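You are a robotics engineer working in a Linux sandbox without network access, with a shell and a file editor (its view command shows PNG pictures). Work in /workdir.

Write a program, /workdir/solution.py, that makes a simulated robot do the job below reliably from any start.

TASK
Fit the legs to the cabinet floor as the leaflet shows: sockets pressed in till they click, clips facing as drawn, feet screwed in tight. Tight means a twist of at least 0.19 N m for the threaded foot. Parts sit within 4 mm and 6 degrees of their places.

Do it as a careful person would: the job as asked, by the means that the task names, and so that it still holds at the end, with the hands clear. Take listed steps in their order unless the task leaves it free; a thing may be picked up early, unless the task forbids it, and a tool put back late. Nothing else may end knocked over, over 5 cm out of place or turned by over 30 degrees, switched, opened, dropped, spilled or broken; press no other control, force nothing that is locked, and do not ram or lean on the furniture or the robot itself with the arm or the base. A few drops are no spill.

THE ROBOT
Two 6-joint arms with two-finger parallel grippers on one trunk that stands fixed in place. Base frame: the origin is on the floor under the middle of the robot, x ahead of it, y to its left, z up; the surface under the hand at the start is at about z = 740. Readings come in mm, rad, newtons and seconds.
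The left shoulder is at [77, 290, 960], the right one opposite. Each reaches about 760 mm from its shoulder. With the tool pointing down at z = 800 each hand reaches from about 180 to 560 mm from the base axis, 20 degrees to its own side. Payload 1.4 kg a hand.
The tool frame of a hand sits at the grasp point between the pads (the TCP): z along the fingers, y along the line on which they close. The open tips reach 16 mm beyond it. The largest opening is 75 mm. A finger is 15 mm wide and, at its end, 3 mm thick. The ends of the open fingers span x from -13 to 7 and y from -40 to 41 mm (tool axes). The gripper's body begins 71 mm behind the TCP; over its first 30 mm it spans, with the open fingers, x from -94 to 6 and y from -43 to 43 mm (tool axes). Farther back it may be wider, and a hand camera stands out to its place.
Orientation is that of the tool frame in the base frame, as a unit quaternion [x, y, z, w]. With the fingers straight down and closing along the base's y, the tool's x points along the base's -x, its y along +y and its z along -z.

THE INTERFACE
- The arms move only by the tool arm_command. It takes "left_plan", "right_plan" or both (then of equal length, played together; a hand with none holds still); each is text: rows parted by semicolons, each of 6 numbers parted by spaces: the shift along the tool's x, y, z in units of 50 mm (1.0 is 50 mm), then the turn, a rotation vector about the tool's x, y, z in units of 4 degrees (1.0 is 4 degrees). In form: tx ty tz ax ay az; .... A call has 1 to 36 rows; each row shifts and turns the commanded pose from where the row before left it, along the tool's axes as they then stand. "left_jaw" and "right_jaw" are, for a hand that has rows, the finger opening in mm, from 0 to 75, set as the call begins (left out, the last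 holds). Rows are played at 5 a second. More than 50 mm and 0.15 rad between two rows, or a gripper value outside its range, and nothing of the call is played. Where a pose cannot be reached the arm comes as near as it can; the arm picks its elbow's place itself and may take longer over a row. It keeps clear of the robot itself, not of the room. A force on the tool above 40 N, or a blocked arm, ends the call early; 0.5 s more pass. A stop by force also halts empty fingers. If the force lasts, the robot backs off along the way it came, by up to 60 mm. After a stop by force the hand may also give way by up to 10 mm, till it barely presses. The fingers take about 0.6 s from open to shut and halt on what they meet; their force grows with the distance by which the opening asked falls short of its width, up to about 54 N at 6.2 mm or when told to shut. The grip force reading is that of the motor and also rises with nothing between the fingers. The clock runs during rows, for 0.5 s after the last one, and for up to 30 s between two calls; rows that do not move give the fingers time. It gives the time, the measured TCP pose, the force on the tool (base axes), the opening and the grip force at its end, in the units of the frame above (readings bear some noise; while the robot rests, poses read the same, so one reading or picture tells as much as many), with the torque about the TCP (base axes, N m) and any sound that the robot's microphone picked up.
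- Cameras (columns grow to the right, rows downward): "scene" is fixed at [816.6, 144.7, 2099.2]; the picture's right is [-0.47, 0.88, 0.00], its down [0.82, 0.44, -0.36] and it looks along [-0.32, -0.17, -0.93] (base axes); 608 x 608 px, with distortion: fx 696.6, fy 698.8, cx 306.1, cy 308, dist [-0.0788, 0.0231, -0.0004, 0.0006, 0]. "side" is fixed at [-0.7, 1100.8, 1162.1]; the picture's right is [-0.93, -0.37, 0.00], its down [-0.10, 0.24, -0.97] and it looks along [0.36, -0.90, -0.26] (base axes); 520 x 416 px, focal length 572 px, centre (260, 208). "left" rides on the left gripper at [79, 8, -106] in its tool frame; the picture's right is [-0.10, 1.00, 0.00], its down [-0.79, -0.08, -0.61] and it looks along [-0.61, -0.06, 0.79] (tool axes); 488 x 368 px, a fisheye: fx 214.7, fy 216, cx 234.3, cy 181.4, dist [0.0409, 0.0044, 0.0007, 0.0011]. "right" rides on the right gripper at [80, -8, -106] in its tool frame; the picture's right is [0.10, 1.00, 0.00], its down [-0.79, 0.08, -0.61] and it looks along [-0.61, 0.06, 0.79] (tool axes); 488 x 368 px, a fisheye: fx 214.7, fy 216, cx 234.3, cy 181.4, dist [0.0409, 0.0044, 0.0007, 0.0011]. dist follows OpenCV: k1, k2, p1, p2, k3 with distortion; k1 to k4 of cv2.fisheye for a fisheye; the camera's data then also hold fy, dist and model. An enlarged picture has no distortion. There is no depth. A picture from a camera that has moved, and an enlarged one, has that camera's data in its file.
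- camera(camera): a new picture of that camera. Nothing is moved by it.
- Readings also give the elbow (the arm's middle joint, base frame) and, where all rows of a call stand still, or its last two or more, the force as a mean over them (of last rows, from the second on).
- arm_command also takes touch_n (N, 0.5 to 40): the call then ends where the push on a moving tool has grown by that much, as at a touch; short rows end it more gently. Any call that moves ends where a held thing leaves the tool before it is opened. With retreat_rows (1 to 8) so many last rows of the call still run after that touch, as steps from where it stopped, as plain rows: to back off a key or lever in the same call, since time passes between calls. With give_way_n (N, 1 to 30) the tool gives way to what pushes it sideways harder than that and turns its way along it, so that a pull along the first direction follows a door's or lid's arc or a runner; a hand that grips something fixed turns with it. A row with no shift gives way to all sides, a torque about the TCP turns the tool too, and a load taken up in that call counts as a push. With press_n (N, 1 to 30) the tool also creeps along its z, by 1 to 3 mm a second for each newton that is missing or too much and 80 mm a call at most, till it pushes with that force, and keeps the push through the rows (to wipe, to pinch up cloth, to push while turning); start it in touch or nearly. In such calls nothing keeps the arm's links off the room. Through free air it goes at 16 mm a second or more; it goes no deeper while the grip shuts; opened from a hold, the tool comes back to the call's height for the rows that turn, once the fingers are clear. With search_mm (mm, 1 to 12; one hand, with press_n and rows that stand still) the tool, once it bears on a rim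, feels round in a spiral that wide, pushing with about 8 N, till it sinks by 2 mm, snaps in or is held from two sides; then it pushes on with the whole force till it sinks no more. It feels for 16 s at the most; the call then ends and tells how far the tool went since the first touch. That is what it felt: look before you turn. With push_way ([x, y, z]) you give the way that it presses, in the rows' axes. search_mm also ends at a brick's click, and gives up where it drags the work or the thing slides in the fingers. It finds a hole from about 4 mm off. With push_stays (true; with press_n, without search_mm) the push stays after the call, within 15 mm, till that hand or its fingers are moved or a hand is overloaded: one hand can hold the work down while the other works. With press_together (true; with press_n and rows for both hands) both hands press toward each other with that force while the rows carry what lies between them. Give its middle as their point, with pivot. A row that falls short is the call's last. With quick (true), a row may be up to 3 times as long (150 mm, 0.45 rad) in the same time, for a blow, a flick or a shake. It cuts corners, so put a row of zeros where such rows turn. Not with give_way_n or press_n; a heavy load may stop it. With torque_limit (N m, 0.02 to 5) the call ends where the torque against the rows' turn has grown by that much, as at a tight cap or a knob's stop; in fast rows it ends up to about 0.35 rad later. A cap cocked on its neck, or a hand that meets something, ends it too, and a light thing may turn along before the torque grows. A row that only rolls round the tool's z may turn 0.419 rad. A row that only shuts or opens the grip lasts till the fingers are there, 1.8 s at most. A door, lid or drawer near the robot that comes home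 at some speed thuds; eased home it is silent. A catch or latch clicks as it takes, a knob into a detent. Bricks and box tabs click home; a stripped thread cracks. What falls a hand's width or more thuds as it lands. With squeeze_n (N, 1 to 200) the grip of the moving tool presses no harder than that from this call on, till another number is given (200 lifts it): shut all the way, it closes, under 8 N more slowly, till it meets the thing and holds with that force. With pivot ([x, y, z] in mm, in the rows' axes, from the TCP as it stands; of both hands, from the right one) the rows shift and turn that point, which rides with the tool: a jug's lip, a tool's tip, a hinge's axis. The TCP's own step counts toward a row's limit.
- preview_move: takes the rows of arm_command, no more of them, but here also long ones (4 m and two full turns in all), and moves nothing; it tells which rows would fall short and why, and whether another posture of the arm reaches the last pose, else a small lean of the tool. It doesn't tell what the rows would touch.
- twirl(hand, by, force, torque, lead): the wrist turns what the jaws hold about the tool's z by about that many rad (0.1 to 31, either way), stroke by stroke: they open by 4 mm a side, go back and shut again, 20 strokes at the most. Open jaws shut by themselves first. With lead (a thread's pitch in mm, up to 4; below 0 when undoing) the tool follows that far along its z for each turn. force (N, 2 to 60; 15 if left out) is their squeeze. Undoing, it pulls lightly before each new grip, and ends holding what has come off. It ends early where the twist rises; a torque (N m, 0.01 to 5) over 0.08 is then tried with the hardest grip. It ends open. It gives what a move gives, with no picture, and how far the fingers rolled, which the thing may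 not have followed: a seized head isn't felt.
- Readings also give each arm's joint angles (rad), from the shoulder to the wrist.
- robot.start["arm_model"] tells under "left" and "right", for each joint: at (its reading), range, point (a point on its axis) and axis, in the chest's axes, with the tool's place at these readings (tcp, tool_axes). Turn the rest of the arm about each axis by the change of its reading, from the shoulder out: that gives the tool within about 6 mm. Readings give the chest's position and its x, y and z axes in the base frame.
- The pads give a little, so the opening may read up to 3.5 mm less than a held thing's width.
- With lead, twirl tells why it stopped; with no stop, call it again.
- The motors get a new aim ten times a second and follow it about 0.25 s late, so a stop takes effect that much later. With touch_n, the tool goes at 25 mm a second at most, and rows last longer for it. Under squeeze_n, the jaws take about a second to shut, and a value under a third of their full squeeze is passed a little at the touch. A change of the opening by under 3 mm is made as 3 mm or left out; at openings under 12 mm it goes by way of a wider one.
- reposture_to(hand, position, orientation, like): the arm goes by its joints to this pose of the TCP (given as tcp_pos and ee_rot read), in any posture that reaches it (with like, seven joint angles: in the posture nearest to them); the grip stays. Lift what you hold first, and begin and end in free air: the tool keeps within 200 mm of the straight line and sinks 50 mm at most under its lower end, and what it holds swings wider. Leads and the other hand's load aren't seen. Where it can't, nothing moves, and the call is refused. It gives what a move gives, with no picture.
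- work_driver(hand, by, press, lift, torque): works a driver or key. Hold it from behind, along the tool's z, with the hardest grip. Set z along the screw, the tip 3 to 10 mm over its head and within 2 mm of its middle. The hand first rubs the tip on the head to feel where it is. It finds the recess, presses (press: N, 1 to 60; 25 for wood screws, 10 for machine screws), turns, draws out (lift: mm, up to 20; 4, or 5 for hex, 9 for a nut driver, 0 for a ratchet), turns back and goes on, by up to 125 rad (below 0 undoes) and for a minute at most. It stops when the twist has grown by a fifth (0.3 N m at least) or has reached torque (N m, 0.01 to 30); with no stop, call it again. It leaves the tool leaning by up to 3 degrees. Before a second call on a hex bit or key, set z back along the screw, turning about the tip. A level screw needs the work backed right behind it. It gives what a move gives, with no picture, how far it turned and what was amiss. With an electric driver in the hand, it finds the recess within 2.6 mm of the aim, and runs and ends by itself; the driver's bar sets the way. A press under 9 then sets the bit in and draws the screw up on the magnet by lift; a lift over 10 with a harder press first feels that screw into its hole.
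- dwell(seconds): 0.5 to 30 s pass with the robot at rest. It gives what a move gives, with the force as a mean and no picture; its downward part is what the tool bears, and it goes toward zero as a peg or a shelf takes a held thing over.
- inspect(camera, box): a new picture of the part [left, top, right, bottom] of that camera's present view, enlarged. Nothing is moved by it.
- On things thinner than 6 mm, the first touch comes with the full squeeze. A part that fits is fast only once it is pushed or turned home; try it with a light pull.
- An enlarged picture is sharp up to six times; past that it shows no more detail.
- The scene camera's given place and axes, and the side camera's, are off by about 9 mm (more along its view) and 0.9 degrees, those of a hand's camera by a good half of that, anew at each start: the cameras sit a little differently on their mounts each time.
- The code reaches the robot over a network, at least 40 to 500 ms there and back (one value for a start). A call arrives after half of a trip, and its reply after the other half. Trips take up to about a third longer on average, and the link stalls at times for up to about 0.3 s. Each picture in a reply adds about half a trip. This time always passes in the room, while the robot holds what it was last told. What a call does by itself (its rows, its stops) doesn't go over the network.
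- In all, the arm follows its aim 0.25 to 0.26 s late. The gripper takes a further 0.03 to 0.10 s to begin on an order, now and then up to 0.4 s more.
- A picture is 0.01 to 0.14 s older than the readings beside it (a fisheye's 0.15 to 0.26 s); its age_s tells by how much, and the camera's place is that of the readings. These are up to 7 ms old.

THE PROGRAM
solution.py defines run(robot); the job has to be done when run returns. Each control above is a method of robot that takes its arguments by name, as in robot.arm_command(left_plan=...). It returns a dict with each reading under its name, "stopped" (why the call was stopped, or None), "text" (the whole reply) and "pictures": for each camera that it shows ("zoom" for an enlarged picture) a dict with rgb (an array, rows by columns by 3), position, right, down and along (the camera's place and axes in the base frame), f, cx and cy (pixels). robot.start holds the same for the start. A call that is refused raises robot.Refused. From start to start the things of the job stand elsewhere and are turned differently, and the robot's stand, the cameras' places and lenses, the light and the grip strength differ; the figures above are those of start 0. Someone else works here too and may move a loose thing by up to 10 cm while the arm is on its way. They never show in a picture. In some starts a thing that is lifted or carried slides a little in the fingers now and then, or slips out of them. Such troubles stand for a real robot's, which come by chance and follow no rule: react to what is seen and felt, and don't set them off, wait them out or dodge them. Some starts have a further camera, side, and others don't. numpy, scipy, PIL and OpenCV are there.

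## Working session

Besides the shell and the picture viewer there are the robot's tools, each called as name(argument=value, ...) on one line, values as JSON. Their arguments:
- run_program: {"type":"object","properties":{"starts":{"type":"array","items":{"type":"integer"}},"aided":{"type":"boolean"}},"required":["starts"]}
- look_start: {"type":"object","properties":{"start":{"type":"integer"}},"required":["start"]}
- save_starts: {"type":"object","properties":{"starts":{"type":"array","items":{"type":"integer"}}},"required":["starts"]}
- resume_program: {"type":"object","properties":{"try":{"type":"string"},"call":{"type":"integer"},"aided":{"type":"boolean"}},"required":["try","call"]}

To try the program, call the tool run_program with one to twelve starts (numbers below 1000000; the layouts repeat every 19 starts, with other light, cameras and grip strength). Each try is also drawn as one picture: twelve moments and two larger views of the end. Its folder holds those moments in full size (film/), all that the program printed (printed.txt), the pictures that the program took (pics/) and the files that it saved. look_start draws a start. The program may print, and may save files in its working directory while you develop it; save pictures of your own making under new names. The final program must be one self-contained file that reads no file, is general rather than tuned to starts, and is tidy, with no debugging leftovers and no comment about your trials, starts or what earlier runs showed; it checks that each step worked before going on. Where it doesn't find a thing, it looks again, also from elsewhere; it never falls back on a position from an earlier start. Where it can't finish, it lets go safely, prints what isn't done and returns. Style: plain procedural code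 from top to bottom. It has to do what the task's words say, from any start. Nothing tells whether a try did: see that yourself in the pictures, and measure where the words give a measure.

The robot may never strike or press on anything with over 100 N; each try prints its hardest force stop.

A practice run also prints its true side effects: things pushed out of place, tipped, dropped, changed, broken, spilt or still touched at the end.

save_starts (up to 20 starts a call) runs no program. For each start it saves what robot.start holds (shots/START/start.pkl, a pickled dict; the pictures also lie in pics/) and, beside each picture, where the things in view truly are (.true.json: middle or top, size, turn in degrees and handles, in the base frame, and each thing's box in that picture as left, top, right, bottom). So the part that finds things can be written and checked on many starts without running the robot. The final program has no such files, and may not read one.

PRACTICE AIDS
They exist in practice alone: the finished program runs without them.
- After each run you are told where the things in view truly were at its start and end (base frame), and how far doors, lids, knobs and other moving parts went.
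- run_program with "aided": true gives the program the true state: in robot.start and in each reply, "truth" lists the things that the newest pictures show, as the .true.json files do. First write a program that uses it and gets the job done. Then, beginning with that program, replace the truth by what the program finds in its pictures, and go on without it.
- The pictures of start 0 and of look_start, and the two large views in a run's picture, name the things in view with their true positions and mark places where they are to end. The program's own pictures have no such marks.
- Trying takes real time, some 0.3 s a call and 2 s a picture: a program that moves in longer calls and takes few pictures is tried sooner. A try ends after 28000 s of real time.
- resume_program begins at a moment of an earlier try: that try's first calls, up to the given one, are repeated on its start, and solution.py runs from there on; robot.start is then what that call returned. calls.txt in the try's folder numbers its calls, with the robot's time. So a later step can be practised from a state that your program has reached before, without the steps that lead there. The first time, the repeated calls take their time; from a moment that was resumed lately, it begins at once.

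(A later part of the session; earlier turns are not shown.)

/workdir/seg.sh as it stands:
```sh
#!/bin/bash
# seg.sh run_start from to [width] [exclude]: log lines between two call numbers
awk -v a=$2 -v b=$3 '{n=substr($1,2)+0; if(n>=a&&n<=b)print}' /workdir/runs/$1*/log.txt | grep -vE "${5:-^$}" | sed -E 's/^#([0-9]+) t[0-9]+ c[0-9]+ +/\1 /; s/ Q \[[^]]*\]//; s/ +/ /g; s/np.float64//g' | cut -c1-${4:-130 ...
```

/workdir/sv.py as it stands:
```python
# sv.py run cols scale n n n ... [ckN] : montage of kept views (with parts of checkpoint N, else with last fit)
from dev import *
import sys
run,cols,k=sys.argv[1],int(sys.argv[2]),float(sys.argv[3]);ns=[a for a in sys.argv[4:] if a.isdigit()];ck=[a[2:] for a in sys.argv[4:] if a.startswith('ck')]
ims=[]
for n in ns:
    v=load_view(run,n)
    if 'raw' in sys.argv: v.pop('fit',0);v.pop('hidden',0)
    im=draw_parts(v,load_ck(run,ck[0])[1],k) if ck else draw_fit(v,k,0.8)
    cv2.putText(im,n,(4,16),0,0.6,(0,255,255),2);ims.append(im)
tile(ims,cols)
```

run_program(starts=[210,212,213,216,218,221,222,225,226,227], aided=true)

```text
start 210: the program ran to its end; ended at 2450 s after 1312 calls; force stops 0; side effects: none; picture: runs/059_start210/film.png
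truly, at the start (base frame, mm): leg tube middle [396.0, 309.0, 804.0], turned 136.0 degrees; leg tube middle [378.0, -367.0, 804.0], turned -90.0 degrees; leg tube middle [461.0, 200.0, 804.0], turned -45.0 degrees; leg tube middle [444.0, -367.0, 804.0], turned -90.0 degrees; kickboard clip middle [275.0, 237.0, 759.0], turned 97.0 degrees; kickboard clip middle [202.0, -465.0, 759.0], turned -92.0 degrees; kickboard clip middle [485.0, 324.0, 757.0], turned 93.0 degrees; kickboard clip middle [285.0, -466.0, 759.0], turned -84.0 degrees; leg socket middle [215.0, 167.0, 772.0], turned -90.0 degrees; threaded foot middle [372.0, 240.0, 774.0], turned -90.0 degrees; leg socket middle [215.0, -377.0, 772.0], turned -90.0 degrees; threaded foot middle [372.0, -450.0, 774.0], turned -90.0 degrees; leg socket middle [300.0, 167.0, 772.0], turned -90.0 degrees; threaded foot middle [289.0, 322.0, 774.0], turned -51.0 degrees; leg socket middle [300.0, -377.0, 772.0], turned -90.0 degrees; threaded foot middle [455.0, -450.0, 774.0], turned -90.0 degrees
truly, at the end (base frame, mm): leg tube middle [422.0, 54.0, 826.0], turned 48.0 degrees; leg tube middle [423.0, -265.0, 826.0], turned -99.0 degrees; leg tube middle [253.0, -265.0, 826.0], turned -92.0 degrees; kickboard clip middle [422.0, 66.0, 807.0], turned -178.0 degrees; kickboard clip middle [253.0, 68.0, 807.0], turned 177.0 degrees; kickboard clip middle [241.0, -265.0, 807.0], turned -92.0 degrees; kickboard clip middle [240.0, 55.0, 821.0], turned -88.0 degrees; leg socket middle [252.0, 55.0, 779.0], turned -138.0 degrees; threaded foot middle [422.0, 54.0, 871.0], turned -137.0 degrees; leg socket middle [422.0, -265.0, 779.0], turned -67.0 degrees; threaded foot middle [423.0, -265.0, 871.0], turned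 -91.0 degrees; leg socket middle [422.0, 55.0, 779.0], turned -91.0 degrees; threaded foot middle [252.0, 55.0, 871.0], turned -134.0 degrees; leg socket middle [252.0, -265.0, 779.0], turned 5.0 degrees; threaded foot middle [253.0, -265.0, 871.0], turned -111.0 degrees; folded work shorts middle [352.0, -736.0, 764.0], turned -89.0 degrees
Done.

start 212: the program ran to its end; ended at 2589 s after 1355 calls; force stops 0; side effects: none; picture: runs/059_start212/film.png
truly, at the start (base frame, mm): leg tube middle [378.0, 157.0, 804.0], turned -90.0 degrees; leg tube middle [378.0, -367.0, 804.0], turned -90.0 degrees; leg tube middle [374.0, 319.0, 804.0], turned 1.0 degrees; leg tube middle [444.0, -367.0, 804.0], turned -90.0 degrees; kickboard clip middle [202.0, 256.0, 759.0], turned -96.0 degrees; kickboard clip middle [202.0, -465.0, 759.0], turned -92.0 degrees; kickboard clip middle [315.0, 315.0, 759.0], turned 96.0 degrees; kickboard clip middle [285.0, -466.0, 759.0], turned -84.0 degrees; leg socket middle [215.0, 167.0, 772.0], turned -90.0 degrees; threaded foot middle [372.0, 240.0, 774.0], turned -90.0 degrees; leg socket middle [205.0, -385.0, 772.0], turned 148.0 degrees; threaded foot middle [372.0, -450.0, 774.0], turned -90.0 degrees; leg socket middle [300.0, 167.0, 772.0], turned -90.0 degrees; threaded foot middle [566.0, 292.0, 762.0], turned -145.0 degrees; leg socket middle [300.0, -377.0, 772.0], turned -90.0 degrees; threaded foot middle [455.0, -450.0, 774.0], turned -90.0 degrees
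truly, at the end (base frame, mm): leg tube middle [251.0, 55.0, 826.0], turned -108.0 degrees; leg tube middle [421.0, -265.0, 826.0], turned -100.0 degrees; leg tube middle [421.0, 55.0, 826.0], turned -89.0 degrees; leg tube middle [251.0, -265.0, 826.0], turned -95.0 degrees; kickboard clip middle [250.0, 69.0, 807.0], turned -177.0 degrees; kickboard clip middle [239.0, -265.0, 807.0], turned -88.0 degrees; kickboard clip middle [421.0, 66.0, 807.0], turned -180.0 degrees; kickboard clip middle [239.0, 55.0, 821.0], turned -89.0 degrees; leg socket middle [421.0, 55.0, 779.0], turned -162.0 degrees; threaded foot middle [421.0, 55.0, 871.0], turned -143.0 degrees; leg socket middle [250.0, -265.0, 779.0], turned -177.0 degrees; threaded foot middle [421.0, -265.0, 871.0], turned -83.0 degrees; leg socket middle [251.0, 55.0, 779.0], turned -53.0 degrees; threaded foot middle [251.0, -265.0, 871.0], turned -105.0 degrees; leg socket middle [420.0, -265.0, 779.0], turned -7.0 degrees; threaded foot middle [251.0, 55.0, 871.0], turned -1.0 degrees
Setback: a foot isn't seen where it was
Setback: a move was stopped
Done.

start 213: the program ran to its end; ended at 2704 s after 1439 calls; force stops 0; side effects: none; picture: runs/059_start213/film.png
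truly, at the start (base frame, mm): leg tube middle [262.0, 380.0, 804.0], turned -79.0 degrees; leg tube middle [428.0, -217.0, 804.0], turned -90.0 degrees; leg tube middle [491.0, 353.0, 804.0], turned 104.0 degrees; leg tube middle [494.0, -217.0, 804.0], turned -90.0 degrees; kickboard clip middle [429.0, 469.0, 759.0], turned 176.0 degrees; kickboard clip middle [252.0, -315.0, 759.0], turned -92.0 degrees; kickboard clip middle [338.0, 428.0, 759.0], turned 160.0 degrees; kickboard clip middle [335.0, -316.0, 759.0], turned -84.0 degrees; leg socket middle [265.0, 317.0, 772.0], turned -90.0 degrees; threaded foot middle [422.0, 390.0, 774.0], turned -90.0 degrees; leg socket middle [265.0, -227.0, 772.0], turned -90.0 degrees; threaded foot middle [422.0, -300.0, 774.0], turned -90.0 degrees; leg socket middle [350.0, 317.0, 772.0], turned -90.0 degrees; threaded foot middle [552.0, 444.0, 760.0], turned -69.0 degrees; leg socket middle [350.0, -227.0, 772.0], turned -90.0 degrees; threaded foot middle [505.0, -300.0, 774.0], turned -90.0 degrees
truly, at the end (base frame, mm): leg tube middle [473.0, 205.0, 826.0], turned -157.0 degrees; leg tube middle [474.0, -114.0, 826.0], turned -95.0 degrees; leg tube middle [303.0, 205.0, 826.0], turned 105.0 degrees; leg tube middle [304.0, -114.0, 826.0], turned -89.0 degrees; kickboard clip middle [304.0, 218.0, 807.0], turned 176.0 degrees; kickboard clip middle [292.0, -114.0, 807.0], turned -90.0 degrees; kickboard clip middle [473.0, 217.0, 807.0], turned 179.0 degrees; kickboard clip middle [291.0, 205.0, 821.0], turned -88.0 degrees; leg socket middle [303.0, 206.0, 779.0], turned -67.0 degrees; threaded foot middle [473.0, 205.0, 871.0], turned -138.0 degrees; leg socket middle [473.0, -114.0, 779.0], turned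 -5.0 degrees; threaded foot middle [474.0, -114.0, 871.0], turned -74.0 degrees; leg socket middle [473.0, 206.0, 779.0], turned -115.0 degrees; threaded foot middle [304.0, -114.0, 871.0], turned -26.0 degrees; leg socket middle [303.0, -114.0, 779.0], turned -148.0 degrees; threaded foot middle [303.0, 205.0, 871.0], turned -13.0 degrees
Setback: a foot isn't seen where it was
Done.

start 216: the program ran to its end; ended at 1790 s after 974 calls; force stops 0; side effects: none; picture: runs/059_start216/film.png
truly, at the start (base frame, mm): leg tube middle [477.0, 371.0, 804.0], turned 103.0 degrees; leg tube middle [528.0, -317.0, 804.0], turned -90.0 degrees; leg tube middle [594.0, 207.0, 804.0], turned -90.0 degrees; leg tube middle [594.0, -317.0, 804.0], turned -90.0 degrees; kickboard clip middle [376.0, 283.0, 759.0], turned -76.0 degrees; kickboard clip middle [344.0, -404.0, 759.0], turned 143.0 degrees; kickboard clip middle [550.0, 373.0, 759.0], turned 78.0 degrees; kickboard clip middle [435.0, -416.0, 759.0], turned -84.0 degrees; leg socket middle [377.0, 207.0, 772.0], turned 100.0 degrees; threaded foot middle [404.0, 369.0, 774.0], turned 158.0 degrees; leg socket middle [365.0, -327.0, 772.0], turned -90.0 degrees; threaded foot middle [522.0, -400.0, 774.0], turned -90.0 degrees; leg socket middle [450.0, 217.0, 772.0], turned -90.0 degrees; threaded foot middle [728.0, 370.0, 762.0], turned -125.0 degrees; leg socket middle [450.0, -315.0, 772.0], turned -21.0 degrees; threaded foot middle [605.0, -400.0, 774.0], turned -90.0 degrees
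truly, at the end (base frame, mm): leg tube middle [571.0, 105.0, 827.0], turned 72.0 degrees; leg tube middle [570.0, -215.0, 826.0], turned -77.0 degrees; leg tube middle [400.0, 106.0, 827.0], turned -115.0 degrees; leg tube middle [400.0, -216.0, 826.0], turned -92.0 degrees; kickboard clip middle [571.0, 119.0, 809.0], turned 179.0 degrees; kickboard clip middle [386.0, 106.0, 823.0], turned -91.0 degrees; kickboard clip middle [400.0, 119.0, 807.0], turned 180.0 degrees; kickboard clip middle [384.0, -216.0, 807.0], turned -90.0 degrees; leg socket middle [571.0, 105.0, 780.0], turned 99.0 degrees; threaded foot middle [571.0, 105.0, 883.0], turned 133.0 degrees; leg socket middle [571.0, -215.0, 779.0], turned 103.0 degrees; threaded foot middle [570.0, -215.0, 883.0], turned -79.0 degrees; leg socket middle [401.0, 105.0, 780.0], turned -112.0 degrees; threaded foot middle [728.0, 370.0, 762.0], turned -125.0 degrees; leg socket middle [401.0, -215.0, 779.0], turned -92.0 degrees; threaded foot middle [400.0, 106.0, 883.0], turned -30.0 degrees
Setback: a foot isn't seen where it was
Setback: a foot isn't seen where it was
Setback: a foot isn't seen where it was
Setback: a foot isn't seen where it was
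Setback: a foot isn't seen where it was
Setback: a foot isn't seen where it was
Setback: a foot isn't seen where it was
Setback: a foot isn't seen where it was
Not done: fitting a foot to the near right leg, tightening the foot of the far right leg, tightening the foot of the near left leg, tightening the foot of the far left leg, setting a clip straight on the far left leg, setting a clip straight on the near right leg, setting a clip straight on the near left leg, setting a clip straight on the near left leg.

start 218: the program ran to its end; ended at 2165 s after 1196 calls; force stops 0; side effects: none; picture: runs/059_start218/film.png
truly, at the start (base frame, mm): leg tube middle [478.0, 207.0, 804.0], turned -90.0 degrees; leg tube middle [478.0, -317.0, 804.0], turned -90.0 degrees; leg tube middle [327.0, 287.0, 804.0], turned 34.0 degrees; leg tube middle [544.0, -317.0, 804.0], turned -90.0 degrees; kickboard clip middle [325.0, 378.0, 759.0], turned 83.0 degrees; kickboard clip middle [294.0, -394.0, 759.0], turned 103.0 degrees; kickboard clip middle [403.0, 351.0, 759.0], turned 119.0 degrees; kickboard clip middle [385.0, -416.0, 759.0], turned -84.0 degrees; leg socket middle [306.0, 210.0, 772.0], turned 116.0 degrees; threaded foot middle [482.0, 325.0, 774.0], turned 178.0 degrees; leg socket middle [294.0, -316.0, 772.0], turned -13.0 degrees; threaded foot middle [472.0, -400.0, 774.0], turned -90.0 degrees; leg socket middle [400.0, 217.0, 772.0], turned -90.0 degrees; threaded foot middle [563.0, 368.0, 774.0], turned 161.0 degrees; leg socket middle [400.0, -327.0, 772.0], turned -90.0 degrees; threaded foot middle [542.0, -428.0, 774.0], turned -1.0 degrees
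truly, at the end (base frame, mm): leg tube middle [351.0, 105.0, 826.0], turned -136.0 degrees; leg tube middle [519.0, -216.0, 826.0], turned -9.0 degrees; leg tube middle [520.0, 104.0, 826.0], turned 178.0 degrees; leg tube middle [350.0, -215.0, 826.0], turned -5.0 degrees; kickboard clip middle [520.0, 116.0, 807.0], turned 178.0 degrees; kickboard clip middle [339.0, 105.0, 821.0], turned -91.0 degrees; kickboard clip middle [351.0, 116.0, 807.0], turned -180.0 degrees; kickboard clip middle [338.0, -214.0, 807.0], turned -94.0 degrees; leg socket middle [520.0, 104.0, 779.0], turned 10.0 degrees; threaded foot middle [520.0, 104.0, 871.0], turned 170.0 degrees; leg socket middle [519.0, -216.0, 779.0], turned -15.0 degrees; threaded foot middle [519.0, -216.0, 871.0], turned 4.0 degrees; leg socket middle [350.0, 105.0, 779.0], turned -30.0 degrees; threaded foot middle [351.0, 105.0, 871.0], turned 91.0 degrees; leg socket middle [349.0, -215.0, 779.0], turned 3.0 degrees; threaded foot middle [350.0, -215.0, 871.0], turned 111.0 degrees
Done.

start 221: the program ran to its end; ended at 3278 s after 1765 calls; force stops 0; side effects: none; picture: runs/059_start221/film.png
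truly, at the start (base frame, mm): leg tube middle [364.0, 353.0, 804.0], turned 29.0 degrees; leg tube middle [528.0, -317.0, 804.0], turned -90.0 degrees; leg tube middle [594.0, 207.0, 804.0], turned -90.0 degrees; leg tube middle [594.0, -317.0, 804.0], turned -90.0 degrees; kickboard clip middle [504.0, 364.0, 759.0], turned -92.0 degrees; kickboard clip middle [352.0, -415.0, 759.0], turned -92.0 degrees; kickboard clip middle [435.0, 305.0, 759.0], turned -88.0 degrees; kickboard clip middle [435.0, -416.0, 759.0], turned -84.0 degrees; leg socket middle [351.0, 211.0, 772.0], turned 81.0 degrees; threaded foot middle [522.0, 290.0, 774.0], turned -90.0 degrees; leg socket middle [365.0, -327.0, 772.0], turned -90.0 degrees; threaded foot middle [522.0, -400.0, 774.0], turned -90.0 degrees; leg socket middle [450.0, 217.0, 772.0], turned -90.0 degrees; threaded foot middle [651.0, 303.0, 760.0], turned 53.0 degrees; leg socket middle [450.0, -327.0, 772.0], turned -90.0 degrees; threaded foot middle [605.0, -400.0, 774.0], turned -90.0 degrees
truly, at the end (base frame, mm): leg tube middle [402.0, -216.0, 826.0], turned -54.0 degrees; leg tube middle [571.0, -216.0, 826.0], turned -1.0 degrees; leg tube middle [572.0, 103.0, 826.0], turned 113.0 degrees; leg tube middle [402.0, 104.0, 826.0], turned -38.0 degrees; kickboard clip middle [402.0, 118.0, 807.0], turned -176.0 degrees; kickboard clip middle [390.0, 104.0, 821.0], turned -89.0 degrees; kickboard clip middle [572.0, 115.0, 807.0], turned -180.0 degrees; kickboard clip middle [390.0, -216.0, 807.0], turned -88.0 degrees; leg socket middle [572.0, 104.0, 779.0], turned 79.0 degrees; threaded foot middle [572.0, 103.0, 871.0], turned 111.0 degrees; leg socket middle [571.0, -216.0, 779.0], turned 31.0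 degrees; threaded foot middle [571.0, -216.0, 871.0], turned 3.0 degrees; leg socket middle [402.0, 104.0, 779.0], turned -103.0 degrees; threaded foot middle [402.0, -216.0, 871.0], turned 31.0 degrees; leg socket middle [401.0, -216.0, 779.0], turned 6.0 degrees; threaded foot middle [402.0, 104.0, 871.0], turned -29.0 degrees
Setback: a tube isn't seen where it was
Done.

start 222: the program ran to its end; ended at 2781 s after 1457 calls; force stops 0; side effects: none; picture: runs/059_start222/film.png
truly, at the start (base frame, mm): leg tube middle [528.0, 157.0, 804.0], turned -90.0 degrees; leg tube middle [537.0, -416.0, 804.0], turned -24.0 degrees; leg tube middle [594.0, 157.0, 804.0], turned -90.0 degrees; leg tube middle [594.0, -367.0, 804.0], turned -90.0 degrees; kickboard clip middle [355.0, 272.0, 759.0], turned 99.0 degrees; kickboard clip middle [352.0, -465.0, 759.0], turned -92.0 degrees; kickboard clip middle [426.0, 310.0, 759.0], turned -141.0 degrees; kickboard clip middle [435.0, -466.0, 759.0], turned -84.0 degrees; leg socket middle [354.0, 180.0, 772.0], turned -1.0 degrees; threaded foot middle [590.0, 312.0, 774.0], turned 173.0 degrees; leg socket middle [365.0, -377.0, 772.0], turned -90.0 degrees; threaded foot middle [524.0, -483.0, 774.0], turned 1.0 degrees; leg socket middle [454.0, 185.0, 772.0], turned -171.0 degrees; threaded foot middle [605.0, 240.0, 774.0], turned -90.0 degrees; leg socket middle [450.0, -377.0, 772.0], turned -90.0 degrees; threaded foot middle [605.0, -450.0, 774.0], turned -90.0 degrees
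truly, at the end (base frame, mm): leg tube middle [569.0, 54.0, 826.0], turned 77.0 degrees; leg tube middle [568.0, -266.0, 826.0], turned -14.0 degrees; leg tube middle [399.0, 55.0, 826.0], turned -113.0 degrees; leg tube middle [398.0, -264.0, 826.0], turned -95.0 degrees; kickboard clip middle [399.0, 68.0, 807.0], turned -179.0 degrees; kickboard clip middle [387.0, 55.0, 821.0], turned -90.0 degrees; kickboard clip middle [569.0, 66.0, 807.0], turned -179.0 degrees; kickboard clip middle [386.0, -266.0, 807.0], turned -86.0 degrees; leg socket middle [399.0, 55.0, 779.0], turned -18.0 degrees; threaded foot middle [569.0, 54.0, 871.0], turned -2.0 degrees; leg socket middle [568.0, -265.0, 779.0], turned 30.0 degrees; threaded foot middle [568.0, -266.0, 871.0], turned 39.0 degrees; leg socket middle [569.0, 55.0, 779.0], turned 174.0 degrees; threaded foot middle [399.0, 55.0, 871.0], turned -115.0 degrees; leg socket middle [398.0, -265.0, 779.0], turned -52.0 degrees; threaded foot middle [398.0, -264.0, 871.0], turned -75.0 degrees
Done.

start 225: the program ran to its end; ended at 2993 s after 1385 calls; force stops 0; side effects: none; picture: runs/059_start225/film.png
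truly, at the start (base frame, mm): leg tube middle [528.0, 307.0, 804.0], turned -90.0 degrees; leg tube middle [528.0, -217.0, 804.0], turned -90.0 degrees; leg tube middle [594.0, 307.0, 804.0], turned -90.0 degrees; leg tube middle [594.0, -217.0, 804.0], turned -90.0 degrees; kickboard clip middle [359.0, 456.0, 759.0], turned -173.0 degrees; kickboard clip middle [352.0, -315.0, 759.0], turned -92.0 degrees; kickboard clip middle [597.0, 468.0, 759.0], turned -116.0 degrees; kickboard clip middle [435.0, -316.0, 759.0], turned -84.0 degrees; leg socket middle [370.0, 331.0, 772.0], turned -131.0 degrees; threaded foot middle [475.0, 417.0, 774.0], turned -175.0 degrees; leg socket middle [365.0, -227.0, 772.0], turned -90.0 degrees; threaded foot middle [522.0, -300.0, 774.0], turned -90.0 degrees; leg socket middle [450.0, 317.0, 772.0], turned -90.0 degrees; threaded foot middle [605.0, 390.0, 774.0], turned -90.0 degrees; leg socket middle [450.0, -227.0, 772.0], turned -90.0 degrees; threaded foot middle [605.0, -300.0, 774.0], turned -90.0 degrees
truly, at the end (base frame, mm): leg tube middle [572.0, 204.0, 826.0], turned -17.0 degrees; leg tube middle [572.0, -115.0, 826.0], turned -60.0 degrees; leg tube middle [403.0, 205.0, 826.0], turned -72.0 degrees; leg tube middle [403.0, -116.0, 826.0], turned -88.0 degrees; kickboard clip middle [572.0, 216.0, 807.0], turned -179.0 degrees; kickboard clip middle [391.0, -116.0, 807.0], turned -88.0 degrees; kickboard clip middle [402.0, 218.0, 807.0], turned -179.0 degrees; kickboard clip middle [391.0, 206.0, 821.0], turned -94.0 degrees; leg socket middle [572.0, 205.0, 779.0], turned 98.0 degrees; threaded foot middle [572.0, 204.0, 871.0], turned -110.0 degrees; leg socket middle [572.0, -115.0, 779.0],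 turned -78.0 degrees; threaded foot middle [572.0, -115.0, 871.0], turned -47.0 degrees; leg socket middle [402.0, 205.0, 779.0], turned 179.0 degrees; threaded foot middle [403.0, 205.0, 871.0], turned -80.0 degrees; leg socket middle [402.0, -115.0, 779.0], turned -164.0 degrees; threaded foot middle [403.0, -116.0, 871.0], turned -73.0 degrees
Setback: a clip is no longer where it was
Done.

start 226: the program ran to its end; ended at 3734 s after 1608 calls; force stops 0; side effects: none; picture: runs/059_start226/film.png
truly, at the start (base frame, mm): leg tube middle [428.0, 207.0, 804.0], turned -90.0 degrees; leg tube middle [428.0, -317.0, 804.0], turned -90.0 degrees; leg tube middle [602.0, 356.0, 756.0], turned 91.0 degrees; leg tube middle [524.0, -339.0, 804.0], turned -169.0 degrees; kickboard clip middle [251.0, 323.0, 759.0], turned 147.0 degrees; kickboard clip middle [252.0, -415.0, 759.0], turned -92.0 degrees; kickboard clip middle [335.0, 321.0, 759.0], turned 143.0 degrees; kickboard clip middle [335.0, -416.0, 759.0], turned -84.0 degrees; leg socket middle [265.0, 217.0, 772.0], turned -90.0 degrees; threaded foot middle [466.0, 366.0, 774.0], turned -162.0 degrees; leg socket middle [243.0, -319.0, 772.0], turned -93.0 degrees; threaded foot middle [422.0, -432.0, 774.0], turned 114.0 degrees; leg socket middle [350.0, 217.0, 772.0], turned -90.0 degrees; threaded foot middle [505.0, 290.0, 774.0], turned -90.0 degrees; leg socket middle [350.0, -327.0, 772.0], turned -90.0 degrees; threaded foot middle [505.0, -400.0, 774.0], turned -90.0 degrees
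truly, at the end (base frame, mm): leg tube middle [471.0, 104.0, 826.0], turned -130.0 degrees; leg tube middle [470.0, -216.0, 826.0], turned -100.0 degrees; leg tube middle [300.0, -215.0, 826.0], turned 143.0 degrees; leg tube middle [301.0, 105.0, 827.0], turned -109.0 degrees; kickboard clip middle [301.0, 118.0, 807.0], turned 177.0 degrees; kickboard clip middle [288.0, -214.0, 807.0], turned -93.0 degrees; kickboard clip middle [470.0, 116.0, 807.0], turned -180.0 degrees; kickboard clip middle [289.0, 105.0, 821.0], turned -92.0 degrees; leg socket middle [470.0, 104.0, 779.0], turned 172.0 degrees; threaded foot middle [471.0, 104.0, 871.0], turned 144.0 degrees; leg socket middle [469.0, -216.0, 779.0], turned -83.0 degrees; threaded foot middle [470.0, -216.0, 871.0], turned 172.0 degrees; leg socket middle [300.0, 105.0, 780.0], turned -31.0 degrees; threaded foot middle [301.0, 105.0, 871.0], turned -129.0 degrees; leg socket middle [299.0, -215.0, 779.0], turned 18.0 degrees; threaded foot middle [300.0, -215.0, 871.0], turned -72.0 degrees
Setback: a socket isn't seen where it was
Setback: a tube isn't seen where it was
Setback: a foot is no longer where it was
Done.

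start 227: the program ran to its end; ended at 2788 s after 1514 calls; force stops 0; side effects: none; picture: runs/059_start227/film.png
truly, at the start (base frame, mm): leg tube middle [377.0, 402.0, 804.0], turned -174.0 degrees; leg tube middle [378.0, -267.0, 804.0], turned -90.0 degrees; leg tube middle [444.0, 257.0, 804.0], turned -90.0 degrees; leg tube middle [444.0, -267.0, 804.0], turned -90.0 degrees; kickboard clip middle [202.0, 356.0, 759.0], turned -96.0 degrees; kickboard clip middle [202.0, -365.0, 759.0], turned -92.0 degrees; kickboard clip middle [300.0, 416.0, 759.0], turned 11.0 degrees; kickboard clip middle [275.0, -361.0, 759.0], turned 118.0 degrees; leg socket middle [215.0, 267.0, 772.0], turned -90.0 degrees; threaded foot middle [280.0, 349.0, 774.0], turned 90.0 degrees; leg socket middle [208.0, -284.0, 772.0], turned -170.0 degrees; threaded foot middle [375.0, -382.0, 774.0], turned -6.0 degrees; leg socket middle [330.0, 252.0, 773.0], turned 178.0 degrees; threaded foot middle [447.0, 392.0, 774.0], turned -111.0 degrees; leg socket middle [300.0, -277.0, 772.0], turned -90.0 degrees; threaded foot middle [455.0, -350.0, 774.0], turned -90.0 degrees
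truly, at the end (base frame, mm): leg tube middle [420.0, 154.0, 826.0], turned 122.0 degrees; leg tube middle [419.0, -166.0, 826.0], turned -94.0 degrees; leg tube middle [251.0, 155.0, 826.0], turned -117.0 degrees; leg tube middle [251.0, -165.0, 826.0], turned -63.0 degrees; kickboard clip middle [251.0, 168.0, 807.0], turned -179.0 degrees; kickboard clip middle [239.0, -164.0, 807.0], turned -92.0 degrees; kickboard clip middle [420.0, 166.0, 807.0], turned -177.0 degrees; kickboard clip middle [239.0, 155.0, 821.0], turned -93.0 degrees; leg socket middle [251.0, 155.0, 779.0], turned -123.0 degrees; threaded foot middle [420.0, 154.0, 871.0], turned 32.0 degrees; leg socket middle [250.0, -165.0, 779.0], turned -86.0 degrees; threaded foot middle [419.0, -166.0, 871.0], turned 58.0 degrees; leg socket middle [421.0, 155.0, 779.0], turned 155.0 degrees; threaded foot middle [251.0, 155.0, 871.0], turned 163.0 degrees; leg socket middle [420.0, -165.0, 779.0], turned -164.0 degrees; threaded foot middle [251.0, -165.0, 871.0], turned -57.0 degrees
Setback: a socket isn't seen where it was
Setback: there is no clear way for the arm
Setback: there is no clear way for the arm
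Done.
```

```bash
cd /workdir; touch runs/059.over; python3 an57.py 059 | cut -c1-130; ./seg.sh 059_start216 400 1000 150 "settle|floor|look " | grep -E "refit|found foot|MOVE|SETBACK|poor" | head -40
```

```text
210 +1+1 p5  Fz 16 lat 5 down 1056 end 1073 P36 0.25:8 0.31:17 0.31:17 0.28:17 0.32:16 0.36:17 0.21:17
210 +1-1 p5  Fz 18 lat 5 down 1058 end 1080 P36 0.22:12 0.09:11 0.26:21 0.17:22 0.16:22 0.32:22 0.12:22
210 -1+1 p0  Fz 17 lat 2 down 1058 end 1079 P36 0.33:14 0.32:14 0.32:14 0.29:21 0.32:22 0.35:22 0.25:21
210 -1-1 p0  Fz 17 lat 4 down 1060 end 1080 P36 0.30:12 0.29:12 0.41:20 0.27:20 0.22:20 0.45:20 0.25:20
212 +1+1 p5  Fz 18 lat 4 down 1055 end 1069 P35 0.25:7 0.29:13 0.22:13 0.29:12 0.30:14 0.23:13 0.23:14
212 +1-1 p0  Fz 17 lat 4 down 1058 end 1080 P36 0.30:14 0.27:13 0.32:15 0.33:22 0.28:22 0.36:21 0.23:22
212 -1+1 p0  Fz 16 lat 2 down 1056 end 1074 P36 0.34:14 0.33:18 0.36:18 0.32:18 0.37:18 0.40:18 0.25:18
212 -1-1 p0  Fz 15 lat 3 down 1061 end 1084 P36 0.35:19 0.23:18 0.33:19 0.26:20 0.27:20 0.36:23 0.21:23
213 +1+1 p5  Fz 17 lat 6 down 1058 end 1073 P36 0.23:9 0.25:13 0.31:13 0.24:13 0.30:13 0.29:15 0.19:15
213 +1-1 p20 Fz 18 lat 5 down 1059 end 1080 P36 B:17 0.12:17 B:21 0.20:21 B:22 0.49:21 B:21
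213 -1+1 p0  Fz 15 lat 4 down 1057 end 1080 P36 0.35:15 0.31:22 0.35:22 0.28:22 0.28:23 0.33:22 0.21:23
213 -1-1 p0  Fz 17 lat 5 down 1058 end 1078 P36 0.29:15 0.26:15 0.36:20 0.31:20 0.29:20 0.43:21 0.22:20
218 +1+1 p25 Fz 17 lat 3 down 1058 end 1080 P27 B:14 B:14 B:14 B:14 B:22 B:22 B:22
218 +1-1 p10 Fz 18 lat 2 down 1059 end 1077 P32 B:13 0.36:18 B:19 0.32:19 0.30:19 B:18 0.21:18
218 -1+1 p0  Fz 18 lat 4 down 1059 end 1081 P36 0.32:15 0.34:22 0.36:21 0.30:21 0.34:21 0.27:21 0.25:22
218 -1-1 p0  Fz 16 lat 2 down 1058 end 1074 P36 0.29:12 0.36:12 0.38:15 0.34:16 0.38:15 0.38:15 0.27:16
221 +1+1 p30 Fz 17 lat 5 down 1059 end 1072 P17 B:3 B:6 B:9 B:10 B:12 B:14 B:13
221 +1-1 p30 Fz 16 lat 5 down 1058 end 1081 P24 B:14 B:14 B:14 B:16 B:23 B:23 B:23
221 -1+1 p0  Fz 17 lat 6 down 1057 end 1080 P36 0.32:14 0.41:22 0.31:23 0.32:23 0.38:22 0.33:23 0.27:23
221 -1-1 p0  Fz 17 lat 4 down 1059 end 1081 P36 0.33:16 0.39:17 0.33:17 0.35:23 0.34:23 0.40:23 0.26:22
222 +1+1 p35 Fz 12 lat 6 down 1056 end 1074 P17 B:17 B:17 B:17 B:19 B:19 B:19 B:18
222 +1-1 p25 Fz 14 lat 6 down 1056 end 1072 P24 B:12 B:16 0.25:16 B:17 B:16 0.30:16 B:16
222 -1+1 p0  Fz 15 lat 5 down 1058 end 1077 P36 0.34:13 0.35:13 0.30:14 0.28:15 0.38:15 0.31:18 0.20:19
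222 -1-1 p0  Fz 15 lat 3 down 1057 end 1075 P36 0.25:17 0.37:18 0.26:18 0.25:17 0.39:17 0.27:18 0.25:18
225 +1+1 p30 Fz 19 lat 5 down 1060 end 1081 P23 B:18 B:21 B:21 B:21 B:21 B:21 B:21
225 +1-1 p30 Fz 21 lat 6 down 1061 end 1081 P18 B:15 B:20 B:20 B:20 B:20 B:19 B:20
225 -1+1 p0  Fz 18 lat 3 down 1058 end 1081 P36 0.31:15 0.39:23 0.35:23 0.36:23 0.38:23 0.35:23 0.26:23
225 -1-1 p0  Fz 16 lat 5 down 1055 end 1075 P36 0.36:14 0.37:19 0.35:19 0.39:19 0.36:19 0.36:19 0.25:20
226 +1+1 p10 Fz 18 lat 6 down 1057 end 1070 P34 0.33:12 0.35:13 0.30:14 0.21:13 0.28:13 0.26:13 0.25:13
226 +1-1 p0  Fz 16 lat 3 down 1057 end 1073 P36 0.26:14 0.35:15 0.35:17 0.31:17 0.39:17 0.28:17 0.29:16
226 -1+1 p0  Fz 16 lat 3 down 1059 end 1074 P36 0.32:12 0.29:12 0.28:13 0.33:16 0.35:15 0.33:15 0.26:15
226 -1-1 p0  Fz 15 lat 2 down 1057 end 1080 P36 0.32:15 0.38:14 0.40:23 0.34:23 0.36:23 0.37:23 0.22:23
227 +1+1 p0  Fz 17 lat 4 down 1059 end 1081 P36 0.30:15 0.32:22 0.27:21 0.30:22 0.31:21 0.31:21 0.21:22
227 +1-1 p0  Fz 17 lat 3 down 1058 end 1078 P36 0.32:12 0.35:13 0.31:16 0.33:20 0.35:21 0.35:20 0.25:20
227 -1+1 p0  Fz 17 lat 3 down 1058 end 1076 P36 0.36:14 0.30:15 0.32:15 0.30:18 0.32:18 0.30:18 0.23:18
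227 -1-1 p0  Fz 18 lat 3 down 1059 end 1076 P36 0.22:12 0.28:12 0.33:15 0.30:18 0.38:17 0.36:17 0.29:17
401 refit (0.3 -0.0 -0.2 | -0.0 -0.0 -0.0) 0.73
401 truth refit tube [-73. -59. 822.] est-truth [-0.6 0.3 -0.7] tilt 0/0.0 yaw -78.0 [770.0, 875.0]
437 MOVE ('clip', (85.0, 160.0), 0, 90) left [-106. 340. 759.] pitch 30 w 41.2 
441 refit (-0.4 0.3 -0.1 | -0.0 -0.0 0.4) 0.81
441 truth refit clip [-109. 338. 759.] est-truth [-0.9 0.5 -0.1] tilt 0/0.0 yaw -76.0/-75.5 [752.0, 766.0]
443 refit (-0.1 -0.1 -0.2 | -0.0 -0.0 -0.0) 0.75
443 truth refit clip [-109. 338. 759.] est-truth [-0.8 0.6 -0.4] tilt 0/0.0 yaw -76.0/-75.5 [752.0, 766.0]
467 MOVE ('clip', (-85.0, 160.0), 0, 90) left [ 60. 431. 759.] pitch 5 w 41.2 
469 refit (0.3 -0.3 0.0 | 0.0 -0.0 1.9) 0.56
469 truth refit clip [ 65. 428. 759.] est-truth [-0.1 1.6 0. ] tilt 0/0.0 yaw 78.0/79.8 [752.0, 766.0]
471 refit (0.1 -0.4 0.1 | 0.0 0.0 -1.5) 0.68
471 truth refit clip [ 65. 428. 759.] est-truth [-0.1 0.9 0.2] tilt 0/0.0 yaw 78.0/78.3 [752.0, 766.0]
494 MOVE ('clip', (-85.0, 160.0), (14.0), 180) right [-145. -353. 759.] pitch 20 w 41.2 
498 refit (0.6 -0.1 -0.2 | 0.0 -0.0 0.1) 0.70
498 truth refit clip [-141. -349. 759.] est-truth [-0.4 0.3 -0.2] tilt 0/0.0 yaw 143.0/143.4 [752.0, 766.0]
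500 refit (0.4 -0.2 0.3 | 0.0 -0.0 0.1) 0.75
500 truth refit clip [-141. -349. 759.] est-truth [-0. 0.5 0.1] tilt 0/0.0 yaw 143.0/143.5 [752.0, 766.0]
525 MOVE ('clip', (-85.0, -160.0), 0, 180) right [ -45. -361. 759.] pitch 5 w 41.2 
527 refit (-0.2 -0.5 -0.1 | -0.0 -0.0 -0.4) 0.78
527 truth refit clip [ -50. -361. 759.] est-truth [ 0.2 -0.2 -0.1] tilt 0/0.0 yaw -84.0/-84.2 [752.0, 766.0]
529 refit (-0.6 0.1 -0.2 | 0.0 0.0 -0.1) 0.76
529 truth refit clip [ -50. -361. 759.] est-truth [ 0.8 -0.3 -0.3] tilt 0/0.0 yaw -84.0/-84.4 [752.0, 766.0]
555 MOVE ('foot', (85.0, 160.0), 0, 0) left [-82. 424. 774.] pitch 30 w 55.4 
559 refit (-0.3 -0.3 0.1 | 0.0 -0.0 -0.0) 0.69
559 truth refit foot [-81. 424. 774.] est-truth [-1.5 0.1 0.1] tilt 0/0.0 yaw 158.0 [752.0, 796.0]
561 refit (0.3 0.1 0.1 | 0.0 -0.0 0.0) 0.65
561 truth refit foot [-81. 424. 774.] est-truth [-1.2 0.2 0.1] tilt 0/0.0 yaw 158.0 [752.0, 796.0]
591 MOVE ('foot', (85.0, -160.0), 0, 0) right [ 36. -345. 774.] pitch 25 w 55.4 
595 refit (-0.5 -0.7 0.0 | -0.0 -0.0 -0.0) 0.74
595 truth refit foot [ 37. -345. 774.] est-truth [-1. -0.7 0. ] tilt 0/0.0 yaw -90.0 [752.0, 796.0]
597 refit (-0.4 -0.1 -0.1 | -0.0 -0.0 -0.0) 0.61
597 truth refit foot [ 37. -345. 774.] est-truth [-1.4 -0.8 -0. ] tilt 0/0.0 yaw -90.0 [752.0, 796.0]
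630 refit (-2.2 1.6 -0.0 | -0.0 -0.0 0.0) 0.70
630 truth refit foot [-76. -60. 792.] est-truth [-1.7 -0. -0. ] tilt 0/0.0 yaw -55.0 [770.0, 814.0]
631 MOVE ('foot', (85.0, -160.0), 0, 0) right [-78. -60. 792.] pitch 25 w 55.4 
633 refit (0.2 -0.3 0.0 | -0.0 -0.0 0.0) 0.73
633 truth refit foot [-76. -60. 792.] est-truth [-1.3 -0.2 0. ] tilt 0/0.0 yaw -55.0 [770.0, 814.0]
635 refit (-0.2 -0.1 -0.0 | 0.0 -0.0 -0.0) 0.64
635 truth refit foot [-76. -60. 792.] est-truth [-1.4 -0.3 -0. ] tilt 0/0.0 yaw -55.0 [770.0, 814.0]
656 poor 67/220 (-2.9 -5.7 4.4 | -0.5 0.0 -0.4)
```

```bash
cd /workdir; ./seg.sh 059_start216 636 1000 170 "settle|floor|SLID" | grep -E "refit|found|MOVE|SETBACK|poor|FAILED|CHECK" | head -44; ./seg.sh 059_start216 38 50 150 | grep -A1 "found foot"; ./seg.sh 059_start216 596 630 150 "settle"
```

```text
656 poor 67/220 (-2.9 -5.7 4.4 | -0.5 0.0 -0.4)
673 CHECKPOINT 673 done 14
674 MOVE ('foot', (-85.0, 160.0), 0, 0) right [ 120. -345. 774.] pitch 30 w 55.4 
676 refit (-0.0 1.2 0.1 | -0.0 -0.0 -0.0) 0.64
676 truth refit foot [ 120. -345. 774.] est-truth [-0.4 1.2 0.1] tilt 0/0.0 yaw -90.0 [752.0, 796.0]
678 refit (-0.6 -0.9 -0.1 | -0.0 -0.0 0.0) 0.53
678 truth refit foot [ 120. -345. 774.] est-truth [-1. 0.3 -0. ] tilt 0/0.0 yaw -90.0 [752.0, 796.0]
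701 CHECKPOINT 701 done 15
702 MOVE ('foot', (-85.0, -160.0), 0, 0) left [244. 427. 762.] pitch 50 w 22 [[-0.5, -0.86, 0.14], [-64.11, -41.13, 792.84]]
707 poor 0/0 (0.0 -0.0 0.0 | 0.0 -0.0 -0.0)
707 poor 0/0 (0.0 -0.0 0.0 | 0.0 -0.0 -0.0)
707 poor 0/0 (0.0 -0.0 0.0 | 0.0 -0.0 -0.0)
707 refit (1.9 0.9 0.1 | 0.0 -0.0 0.0) 0.00
707 SETBACK a foot isn't seen where it was 
739 found foot (0, 180) [244. 427. 762.] 0.89 [('foot', (0, 180), 0.52, 0.89), ('foot', (0, 62), 0.53, 0.53)]
739 CHECKPOINT 739 done 15
740 MOVE ('foot', (-85.0, -160.0), 0, 0) left [244. 427. 762.] pitch 50 w 22 [[-0.5, -0.86, 0.14], [-64.11, -41.13, 792.84]]
744 poor 0/0 (0.0 0.0 0.0 | -0.0 -0.0 -0.0)
744 poor 0/0 (0.0 0.0 0.0 | -0.0 -0.0 -0.0)
744 poor 0/0 (0.0 0.0 0.0 | -0.0 -0.0 -0.0)
744 refit (3.4 0.9 0.1 | -0.0 -0.0 0.0) 0.00
744 SETBACK a foot isn't seen where it was 
776 found foot (0, 180) [244. 427. 762.] 0.86 [('foot', (0, 180), 0.43, 0.86), ('foot', (0, 0), 0.44, 0.57)]
776 CHECKPOINT 776 done 15
777 MOVE ('foot', (-85.0, -160.0), 0, 0) left [244. 427. 762.] pitch 50 w 22 [[-0.5, -0.86, 0.14], [-64.11, -41.13, 792.84]]
781 poor 0/0 (0.0 0.0 0.0 | 0.0 0.0 -0.0)
781 poor 0/0 (0.0 0.0 0.0 | 0.0 0.0 -0.0)
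781 poor 2/16 (49.0 -18.7 -44.2 | 4.5 4.1 3.2)
781 refit (0.0 1.0 0.0 | -0.0 -0.0 0.0) 0.00
781 SETBACK a foot isn't seen where it was 
813 found foot (0, 180) [244. 427. 762.] 0.89 [('foot', (0, 180), 0.53, 0.89), ('foot', (0, 62), 0.56, 0.53)]
813 CHECKPOINT 813 done 15
814 MOVE ('foot', (-85.0, -160.0), 0, 0) left [244. 427. 762.] pitch 50 w 22 [[-0.5, -0.86, 0.14], [-64.11, -41.13, 792.84]]
818 poor 0/0 (0.0 0.0 0.0 | 0.0 0.0 -0.0)
818 poor 0/0 (0.0 0.0 0.0 | 0.0 0.0 -0.0)
818 poor 1/2 (46.2 -14.6 -31.5 | 2.0 3.0 1.6)
818 refit (1.7 1.6 0.1 | 0.0 -0.0 0.0) 0.00
818 SETBACK a foot isn't seen where it was 
850 found foot (0, 180) [244. 427. 762.] 0.89 [('foot', (0, 180), 0.49, 0.89), ('foot', (0, 0), 0.46, 0.49)]
850 CHECKPOINT 850 done 15
851 MOVE ('foot', (-85.0, -160.0), 0, 0) left [244. 427. 762.] pitch 50 w 22 [[-0.5, -0.86, 0.14], [-64.11, -41.13, 792.84]]
855 poor 0/0 (-0.0 0.0 0.0 | 0.0 -0.0 -0.0)
855 poor 0/0 (-0.0 0.0 0.0 | 0.0 -0.0 -0.0)
855 poor 0/0 (-0.0 0.0 0.0 | 0.0 -0.0 -0.0)
44 found foot (0, 0) [ 37. -345. 774.] 0.93 [('foot', (0, 0), 0.76, 0.93), ('foot', (0, 62), 0.72, 0.49)]
44 truth foot [ 37. -345. 774.] est-truth [-0.3 -0.1 -0. ] tilt 0/0.0 yaw -90.0 [752.0, 796.0]
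--
44 found foot (0, 0) [ 120. -345. 774.] 0.77 [('foot', (0, 0), 0.62, 0.77), ('foot', (0, 62), 0.55, 0.48)]
44 truth foot [ 120. -345. 774.] est-truth [-0.1 -0.3 -0. ] tilt 0/0.0 yaw -90.0 [752.0, 796.0]
--
44 found foot (0, 0) [-81. 424. 774.] 0.90 [('foot', (0, 0), 0.6, 0.9), ('foot', (0, 180), 0.52, 0.43)]
44 truth foot [-81. 424. 774.] est-truth [-0.3 0.3 -0. ] tilt 0/0.0 yaw 158.0 [752.0, 796.0]
--
44 found foot (0, 180) [244. 426. 762.] 0.89 [('foot', (0, 180), 0.49, 0.89), ('foot', (0, 62), 0.53, 0.49)]
44 truth foot [243. 425. 762.] est-truth [1.4 1.3 0. ] tilt 180/180.0 yaw -125.0 [740.0, 784.0]
597 look 124/134 (0.6 0.4 -0.2 | -0.2 -0.1 -0.3) (0.4 -0.0 0.0 | -0.0 0.0 -0.1)
597 refit (-0.4 -0.1 -0.1 | -0.0 -0.0 -0.0) 0.61
597 truth refit foot [ 37. -345. 774.] est-truth [-1.4 -0.8 -0. ] tilt 0/0.0 yaw -90.0 [752.0, 796.0]
602 down -0.4 r [ 37.2 -345.1 790.6] F [0.76, -0.55, 2.34] w 72.4 
604 shut r [ 37.3 -345. 790.5] F [-1.4, -0.34, 3.88] w 54.2 
607 look 202/213 (-0.0 -0.1 0.5 | 0.2 -0.0 0.2) (-0.2 -0.4 0.4 | 0.2 0.0 0.2)
607 held (-0.9 0.2 1.3 | -0.3 -1.0 0.2) -0.0 118 125 1
608 zoom (-0.4 0.3 0.5 | -0.3 -1.3 0.1) 0.0 106 131 swell -0.2
608 truth held foot [-36. -81. 926.] est-truth [-1.6 -0.2 -0.1] tilt 0/1.2 yaw -68.0 [904.0, 948.0]
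608 lean (-0.0 -0.3 0.0 | 0.3 -0.3 0.0) 96 144 top [-0.61 -0.78]
608 truth lean tube [ 86. -161. 826.] est-truth [-1.3 0.5 0.5] tilt 0/0.5 yaw -78.0 [774.0, 879.0]
611 look 143/144 (2.4 -0.6 -1.1 | 0.1 -0.2 -0.1) (1.0 -0.7 -0.4 | 0.0 0.1 -0.1)
611 truth hover foot [ 84. -162. 909.] est-truth [0. 0.2 0.1] tilt 1/0.0 yaw -68.0 [887.0, 932.0]
611 lean (0.2 -0.2 0.0 | 0.4 -0.2 0.0) 147 222 top [-0.17 -0.88]
611 truth lean tube [ 86. -161. 826.] est-truth [-1. 0.5 0.5] tilt 0/0.4 yaw -78.0 [774.0, 879.0]
614 look 142/142 (1.4 0.1 -0.5 | 0.0 -0.3 -0.0) (0.0 0.0 0.1 | -0.0 -0.0 -0.0)
614 truth hover foot [ 84. -161. 909.] est-truth [0.4 0.7 0.1] tilt 1/0.3 yaw -68.0 [887.0, 932.0]
614 lean (0.2 -0.3 0.0 | 0.3 -0.3 0.0) 151 225 top [-0.38 -0.83]
614 truth lean tube [ 86. -161. 826.] est-truth [-1.1 0.4 0.5] tilt 0/0.4 yaw -78.0 [774.0, 879.0]
615 enter 6.9 r [ 86.4 -160.8 912.8] F [7.78, 2.01, 1.82] w 54.2 
616 relieved r [ 85.4 -160.2 909.8] F [1.5, 0.4, 1.8] w 54.2 
618 floor (0.3 -0.1 0.0 | 0.0 0.0 0.0) 229 229 [0.08 0.1 ]
618 FAILED to put in
620 look 227/238 (8.4 -1.6 1.8 | 0.2 1.2 0.1) (2.1 0.0 0.6 | 0.1 0.2 0.0)
620 held (-0.5 -0.1 1.0 | 0.1 0.2 -0.0) -0.0 118 124 1
621 zoom (-0.4 0.0 0.0 | 0.0 -0.1 0.0) -0.0 108 130 swell -0.1
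621 truth held foot [-84. -66. 826.] est-truth [-2.8 0.4 -1.3] tilt 3/1.9 yaw -56.0 [803.0, 850.0]
623 look 208/221 (-2.0 -0.9 -0.1 | 0.0 -0.1 0.1) (-2.2 -0.5 -0.1 | -0.0 -0.2 0.0)
625 set down r [-75.6 -59.4 808.2] F [0.23, 0.16, 3.59] w 54.2 
626 relieved r [-74.7 -60.1 808.2] F [-2.4, -0.3, 1.6] w 54.2 
630 look 279/283 (-1.5 -0.0 0.2 | -0.0 -0.2 0.0) (-1.1 0.2 0.0 | -0.0 -0.1 0.0)
630 refit (-2.2 1.6 -0.0 | -0.0 -0.0 0.0) 0.70
630 truth refit foot [-76. -60. 792.] est-truth [-1.7 -0. -0. ] tilt 0/0.0 yaw -55.0 [770.0, 814.0]
630 CHECKPOINT 630 done 13
```

```bash
cd /workdir; python3 sv.py 059_start216 2 1.5 707 744 ck701; ./seg.sh 059_start216 701 708 200; grep -A14 "MOVE.*w 22" runs/054_start140/log.txt | cut -c1-170 | head -18; grep -A12 "MOVE.*w 22" runs/057_start159/log.txt | cut -c1-170 | head -14
```

```text
701 look 187/195 (1.8 -0.0 0.2 | -0.1 -0.1 -0.1) (1.4 0.1 0.2 | -0.1 0.1 -0.0)
701 truth DONE foot [-85. 161. 883.] est-truth [ 0. -1. 0.] tilt 1/0.0 yaw -30.0 [861.0, 906.0]
701 CHECKPOINT 701 done 15
702 floor (0.4 -0.0 0.0 | 0.0 0.0 0.0) 131 131 [0.12 0.13]
702 plan 42.9
702 MOVE ('foot', (-85.0, -160.0), 0, 0) left [244. 427. 762.] pitch 50 w 22 [[-0.5, -0.86, 0.14], [-64.11, -41.13, 792.84]]
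707 poor 0/0 (0.0 -0.0 0.0 | 0.0 -0.0 -0.0)
707 poor 0/0 (0.0 -0.0 0.0 | 0.0 -0.0 -0.0)
707 poor 0/0 (0.0 -0.0 0.0 | 0.0 -0.0 -0.0)
707 look 0/0 (0.0 -0.0 0.0 | 0.0 -0.0 -0.0) (0.0 -0.0 0.0 | -0.0 -0.0 0.0)
707 refit (1.9 0.9 0.1 | 0.0 -0.0 0.0) 0.00
707 SETBACK a foot isn't seen where it was 
708 relieved l [240.8 424.6 916.8] F [-9.2, -1.2, -1.1] w 67.9 
#583 t919 c63 MOVE ('foot', (-85.0, -160.0), 0, 0) left [244. 426. 762.] pitch 50 w 22 [[-0.5, -0.86, 0.14], [-64.11, -41.13, 792.84]]
#588 t958 c63   look 0/0 (0.0 0.0 -0.0 | -0.0 -0.0 0.0) (0.0 0.0 -0.0 | -0.0 -0.0 0.0)
#588 t958 c63   refit (1.6 2.2 0.1 | 0.0 -0.0 0.0) 0.32
#588 t958 c63    truth refit foot [243. 425. 762.] est-truth [-0.2  3.3 -0.1] tilt 180/180.0 yaw -125.0 [740.0, 784.0]
#590 t960 c63   look 0/0 (0.0 -0.0 -0.0 | -0.0 -0.0 0.0) (0.0 -0.0 -0.0 | 0.0 -0.0 0.0)
#590 t960 c63   refit (-0.2 -2.4 0.0 | 0.0 -0.0 -0.0) 0.58
#590 t960 c63    truth refit foot [243. 425. 762.] est-truth [-0.   0.9 -0.1] tilt 180/180.0 yaw -125.0 [740.0, 784.0]
#591 t962 c63   settle 0.0 [-1. -2.  2.  2. -2. -1.]
#592 t965 c63 down 1.2 l [240.7 426.5 775.6] F [1.03, -0.77, 2.37] Q [-0.02, 0.09, 0.05] w 67.8  
#594 t967 c63 shut l [240.6 426.6 775.3] F [-1.15, -0.88, 3.08] Q [0.02, 0.18, 0.08] w 20.9  
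#597 t978 c64   look 287/295 (2.0 1.2 1.5 | -0.2 0.1 0.1) (1.6 0.8 1.1 | -0.1 0.1 0.1)
#597 t978 c64   held (0.3 0.0 -2.0 | 0.1 -2.4 0.0) 0.0 116 133 1
#598 t978 c65   zoom (0.9 0.2 -3.8 | -0.0 -2.6 -0.0) -0.0 110 139 swell 0.4
#598 t978 c65    truth held foot [-65. -49. 839.] est-truth [2.2 3.5 2.5] tilt 82/84.5 yaw -23.0 [797.0, 881.0]
#600 t980 c65   look 279/287 (-1.0 -0.2 -1.5 | 0.0 -0.0 -0.2) (-1.0 -0.3 -1.2 | 0.1 -0.0 -0.1)
```

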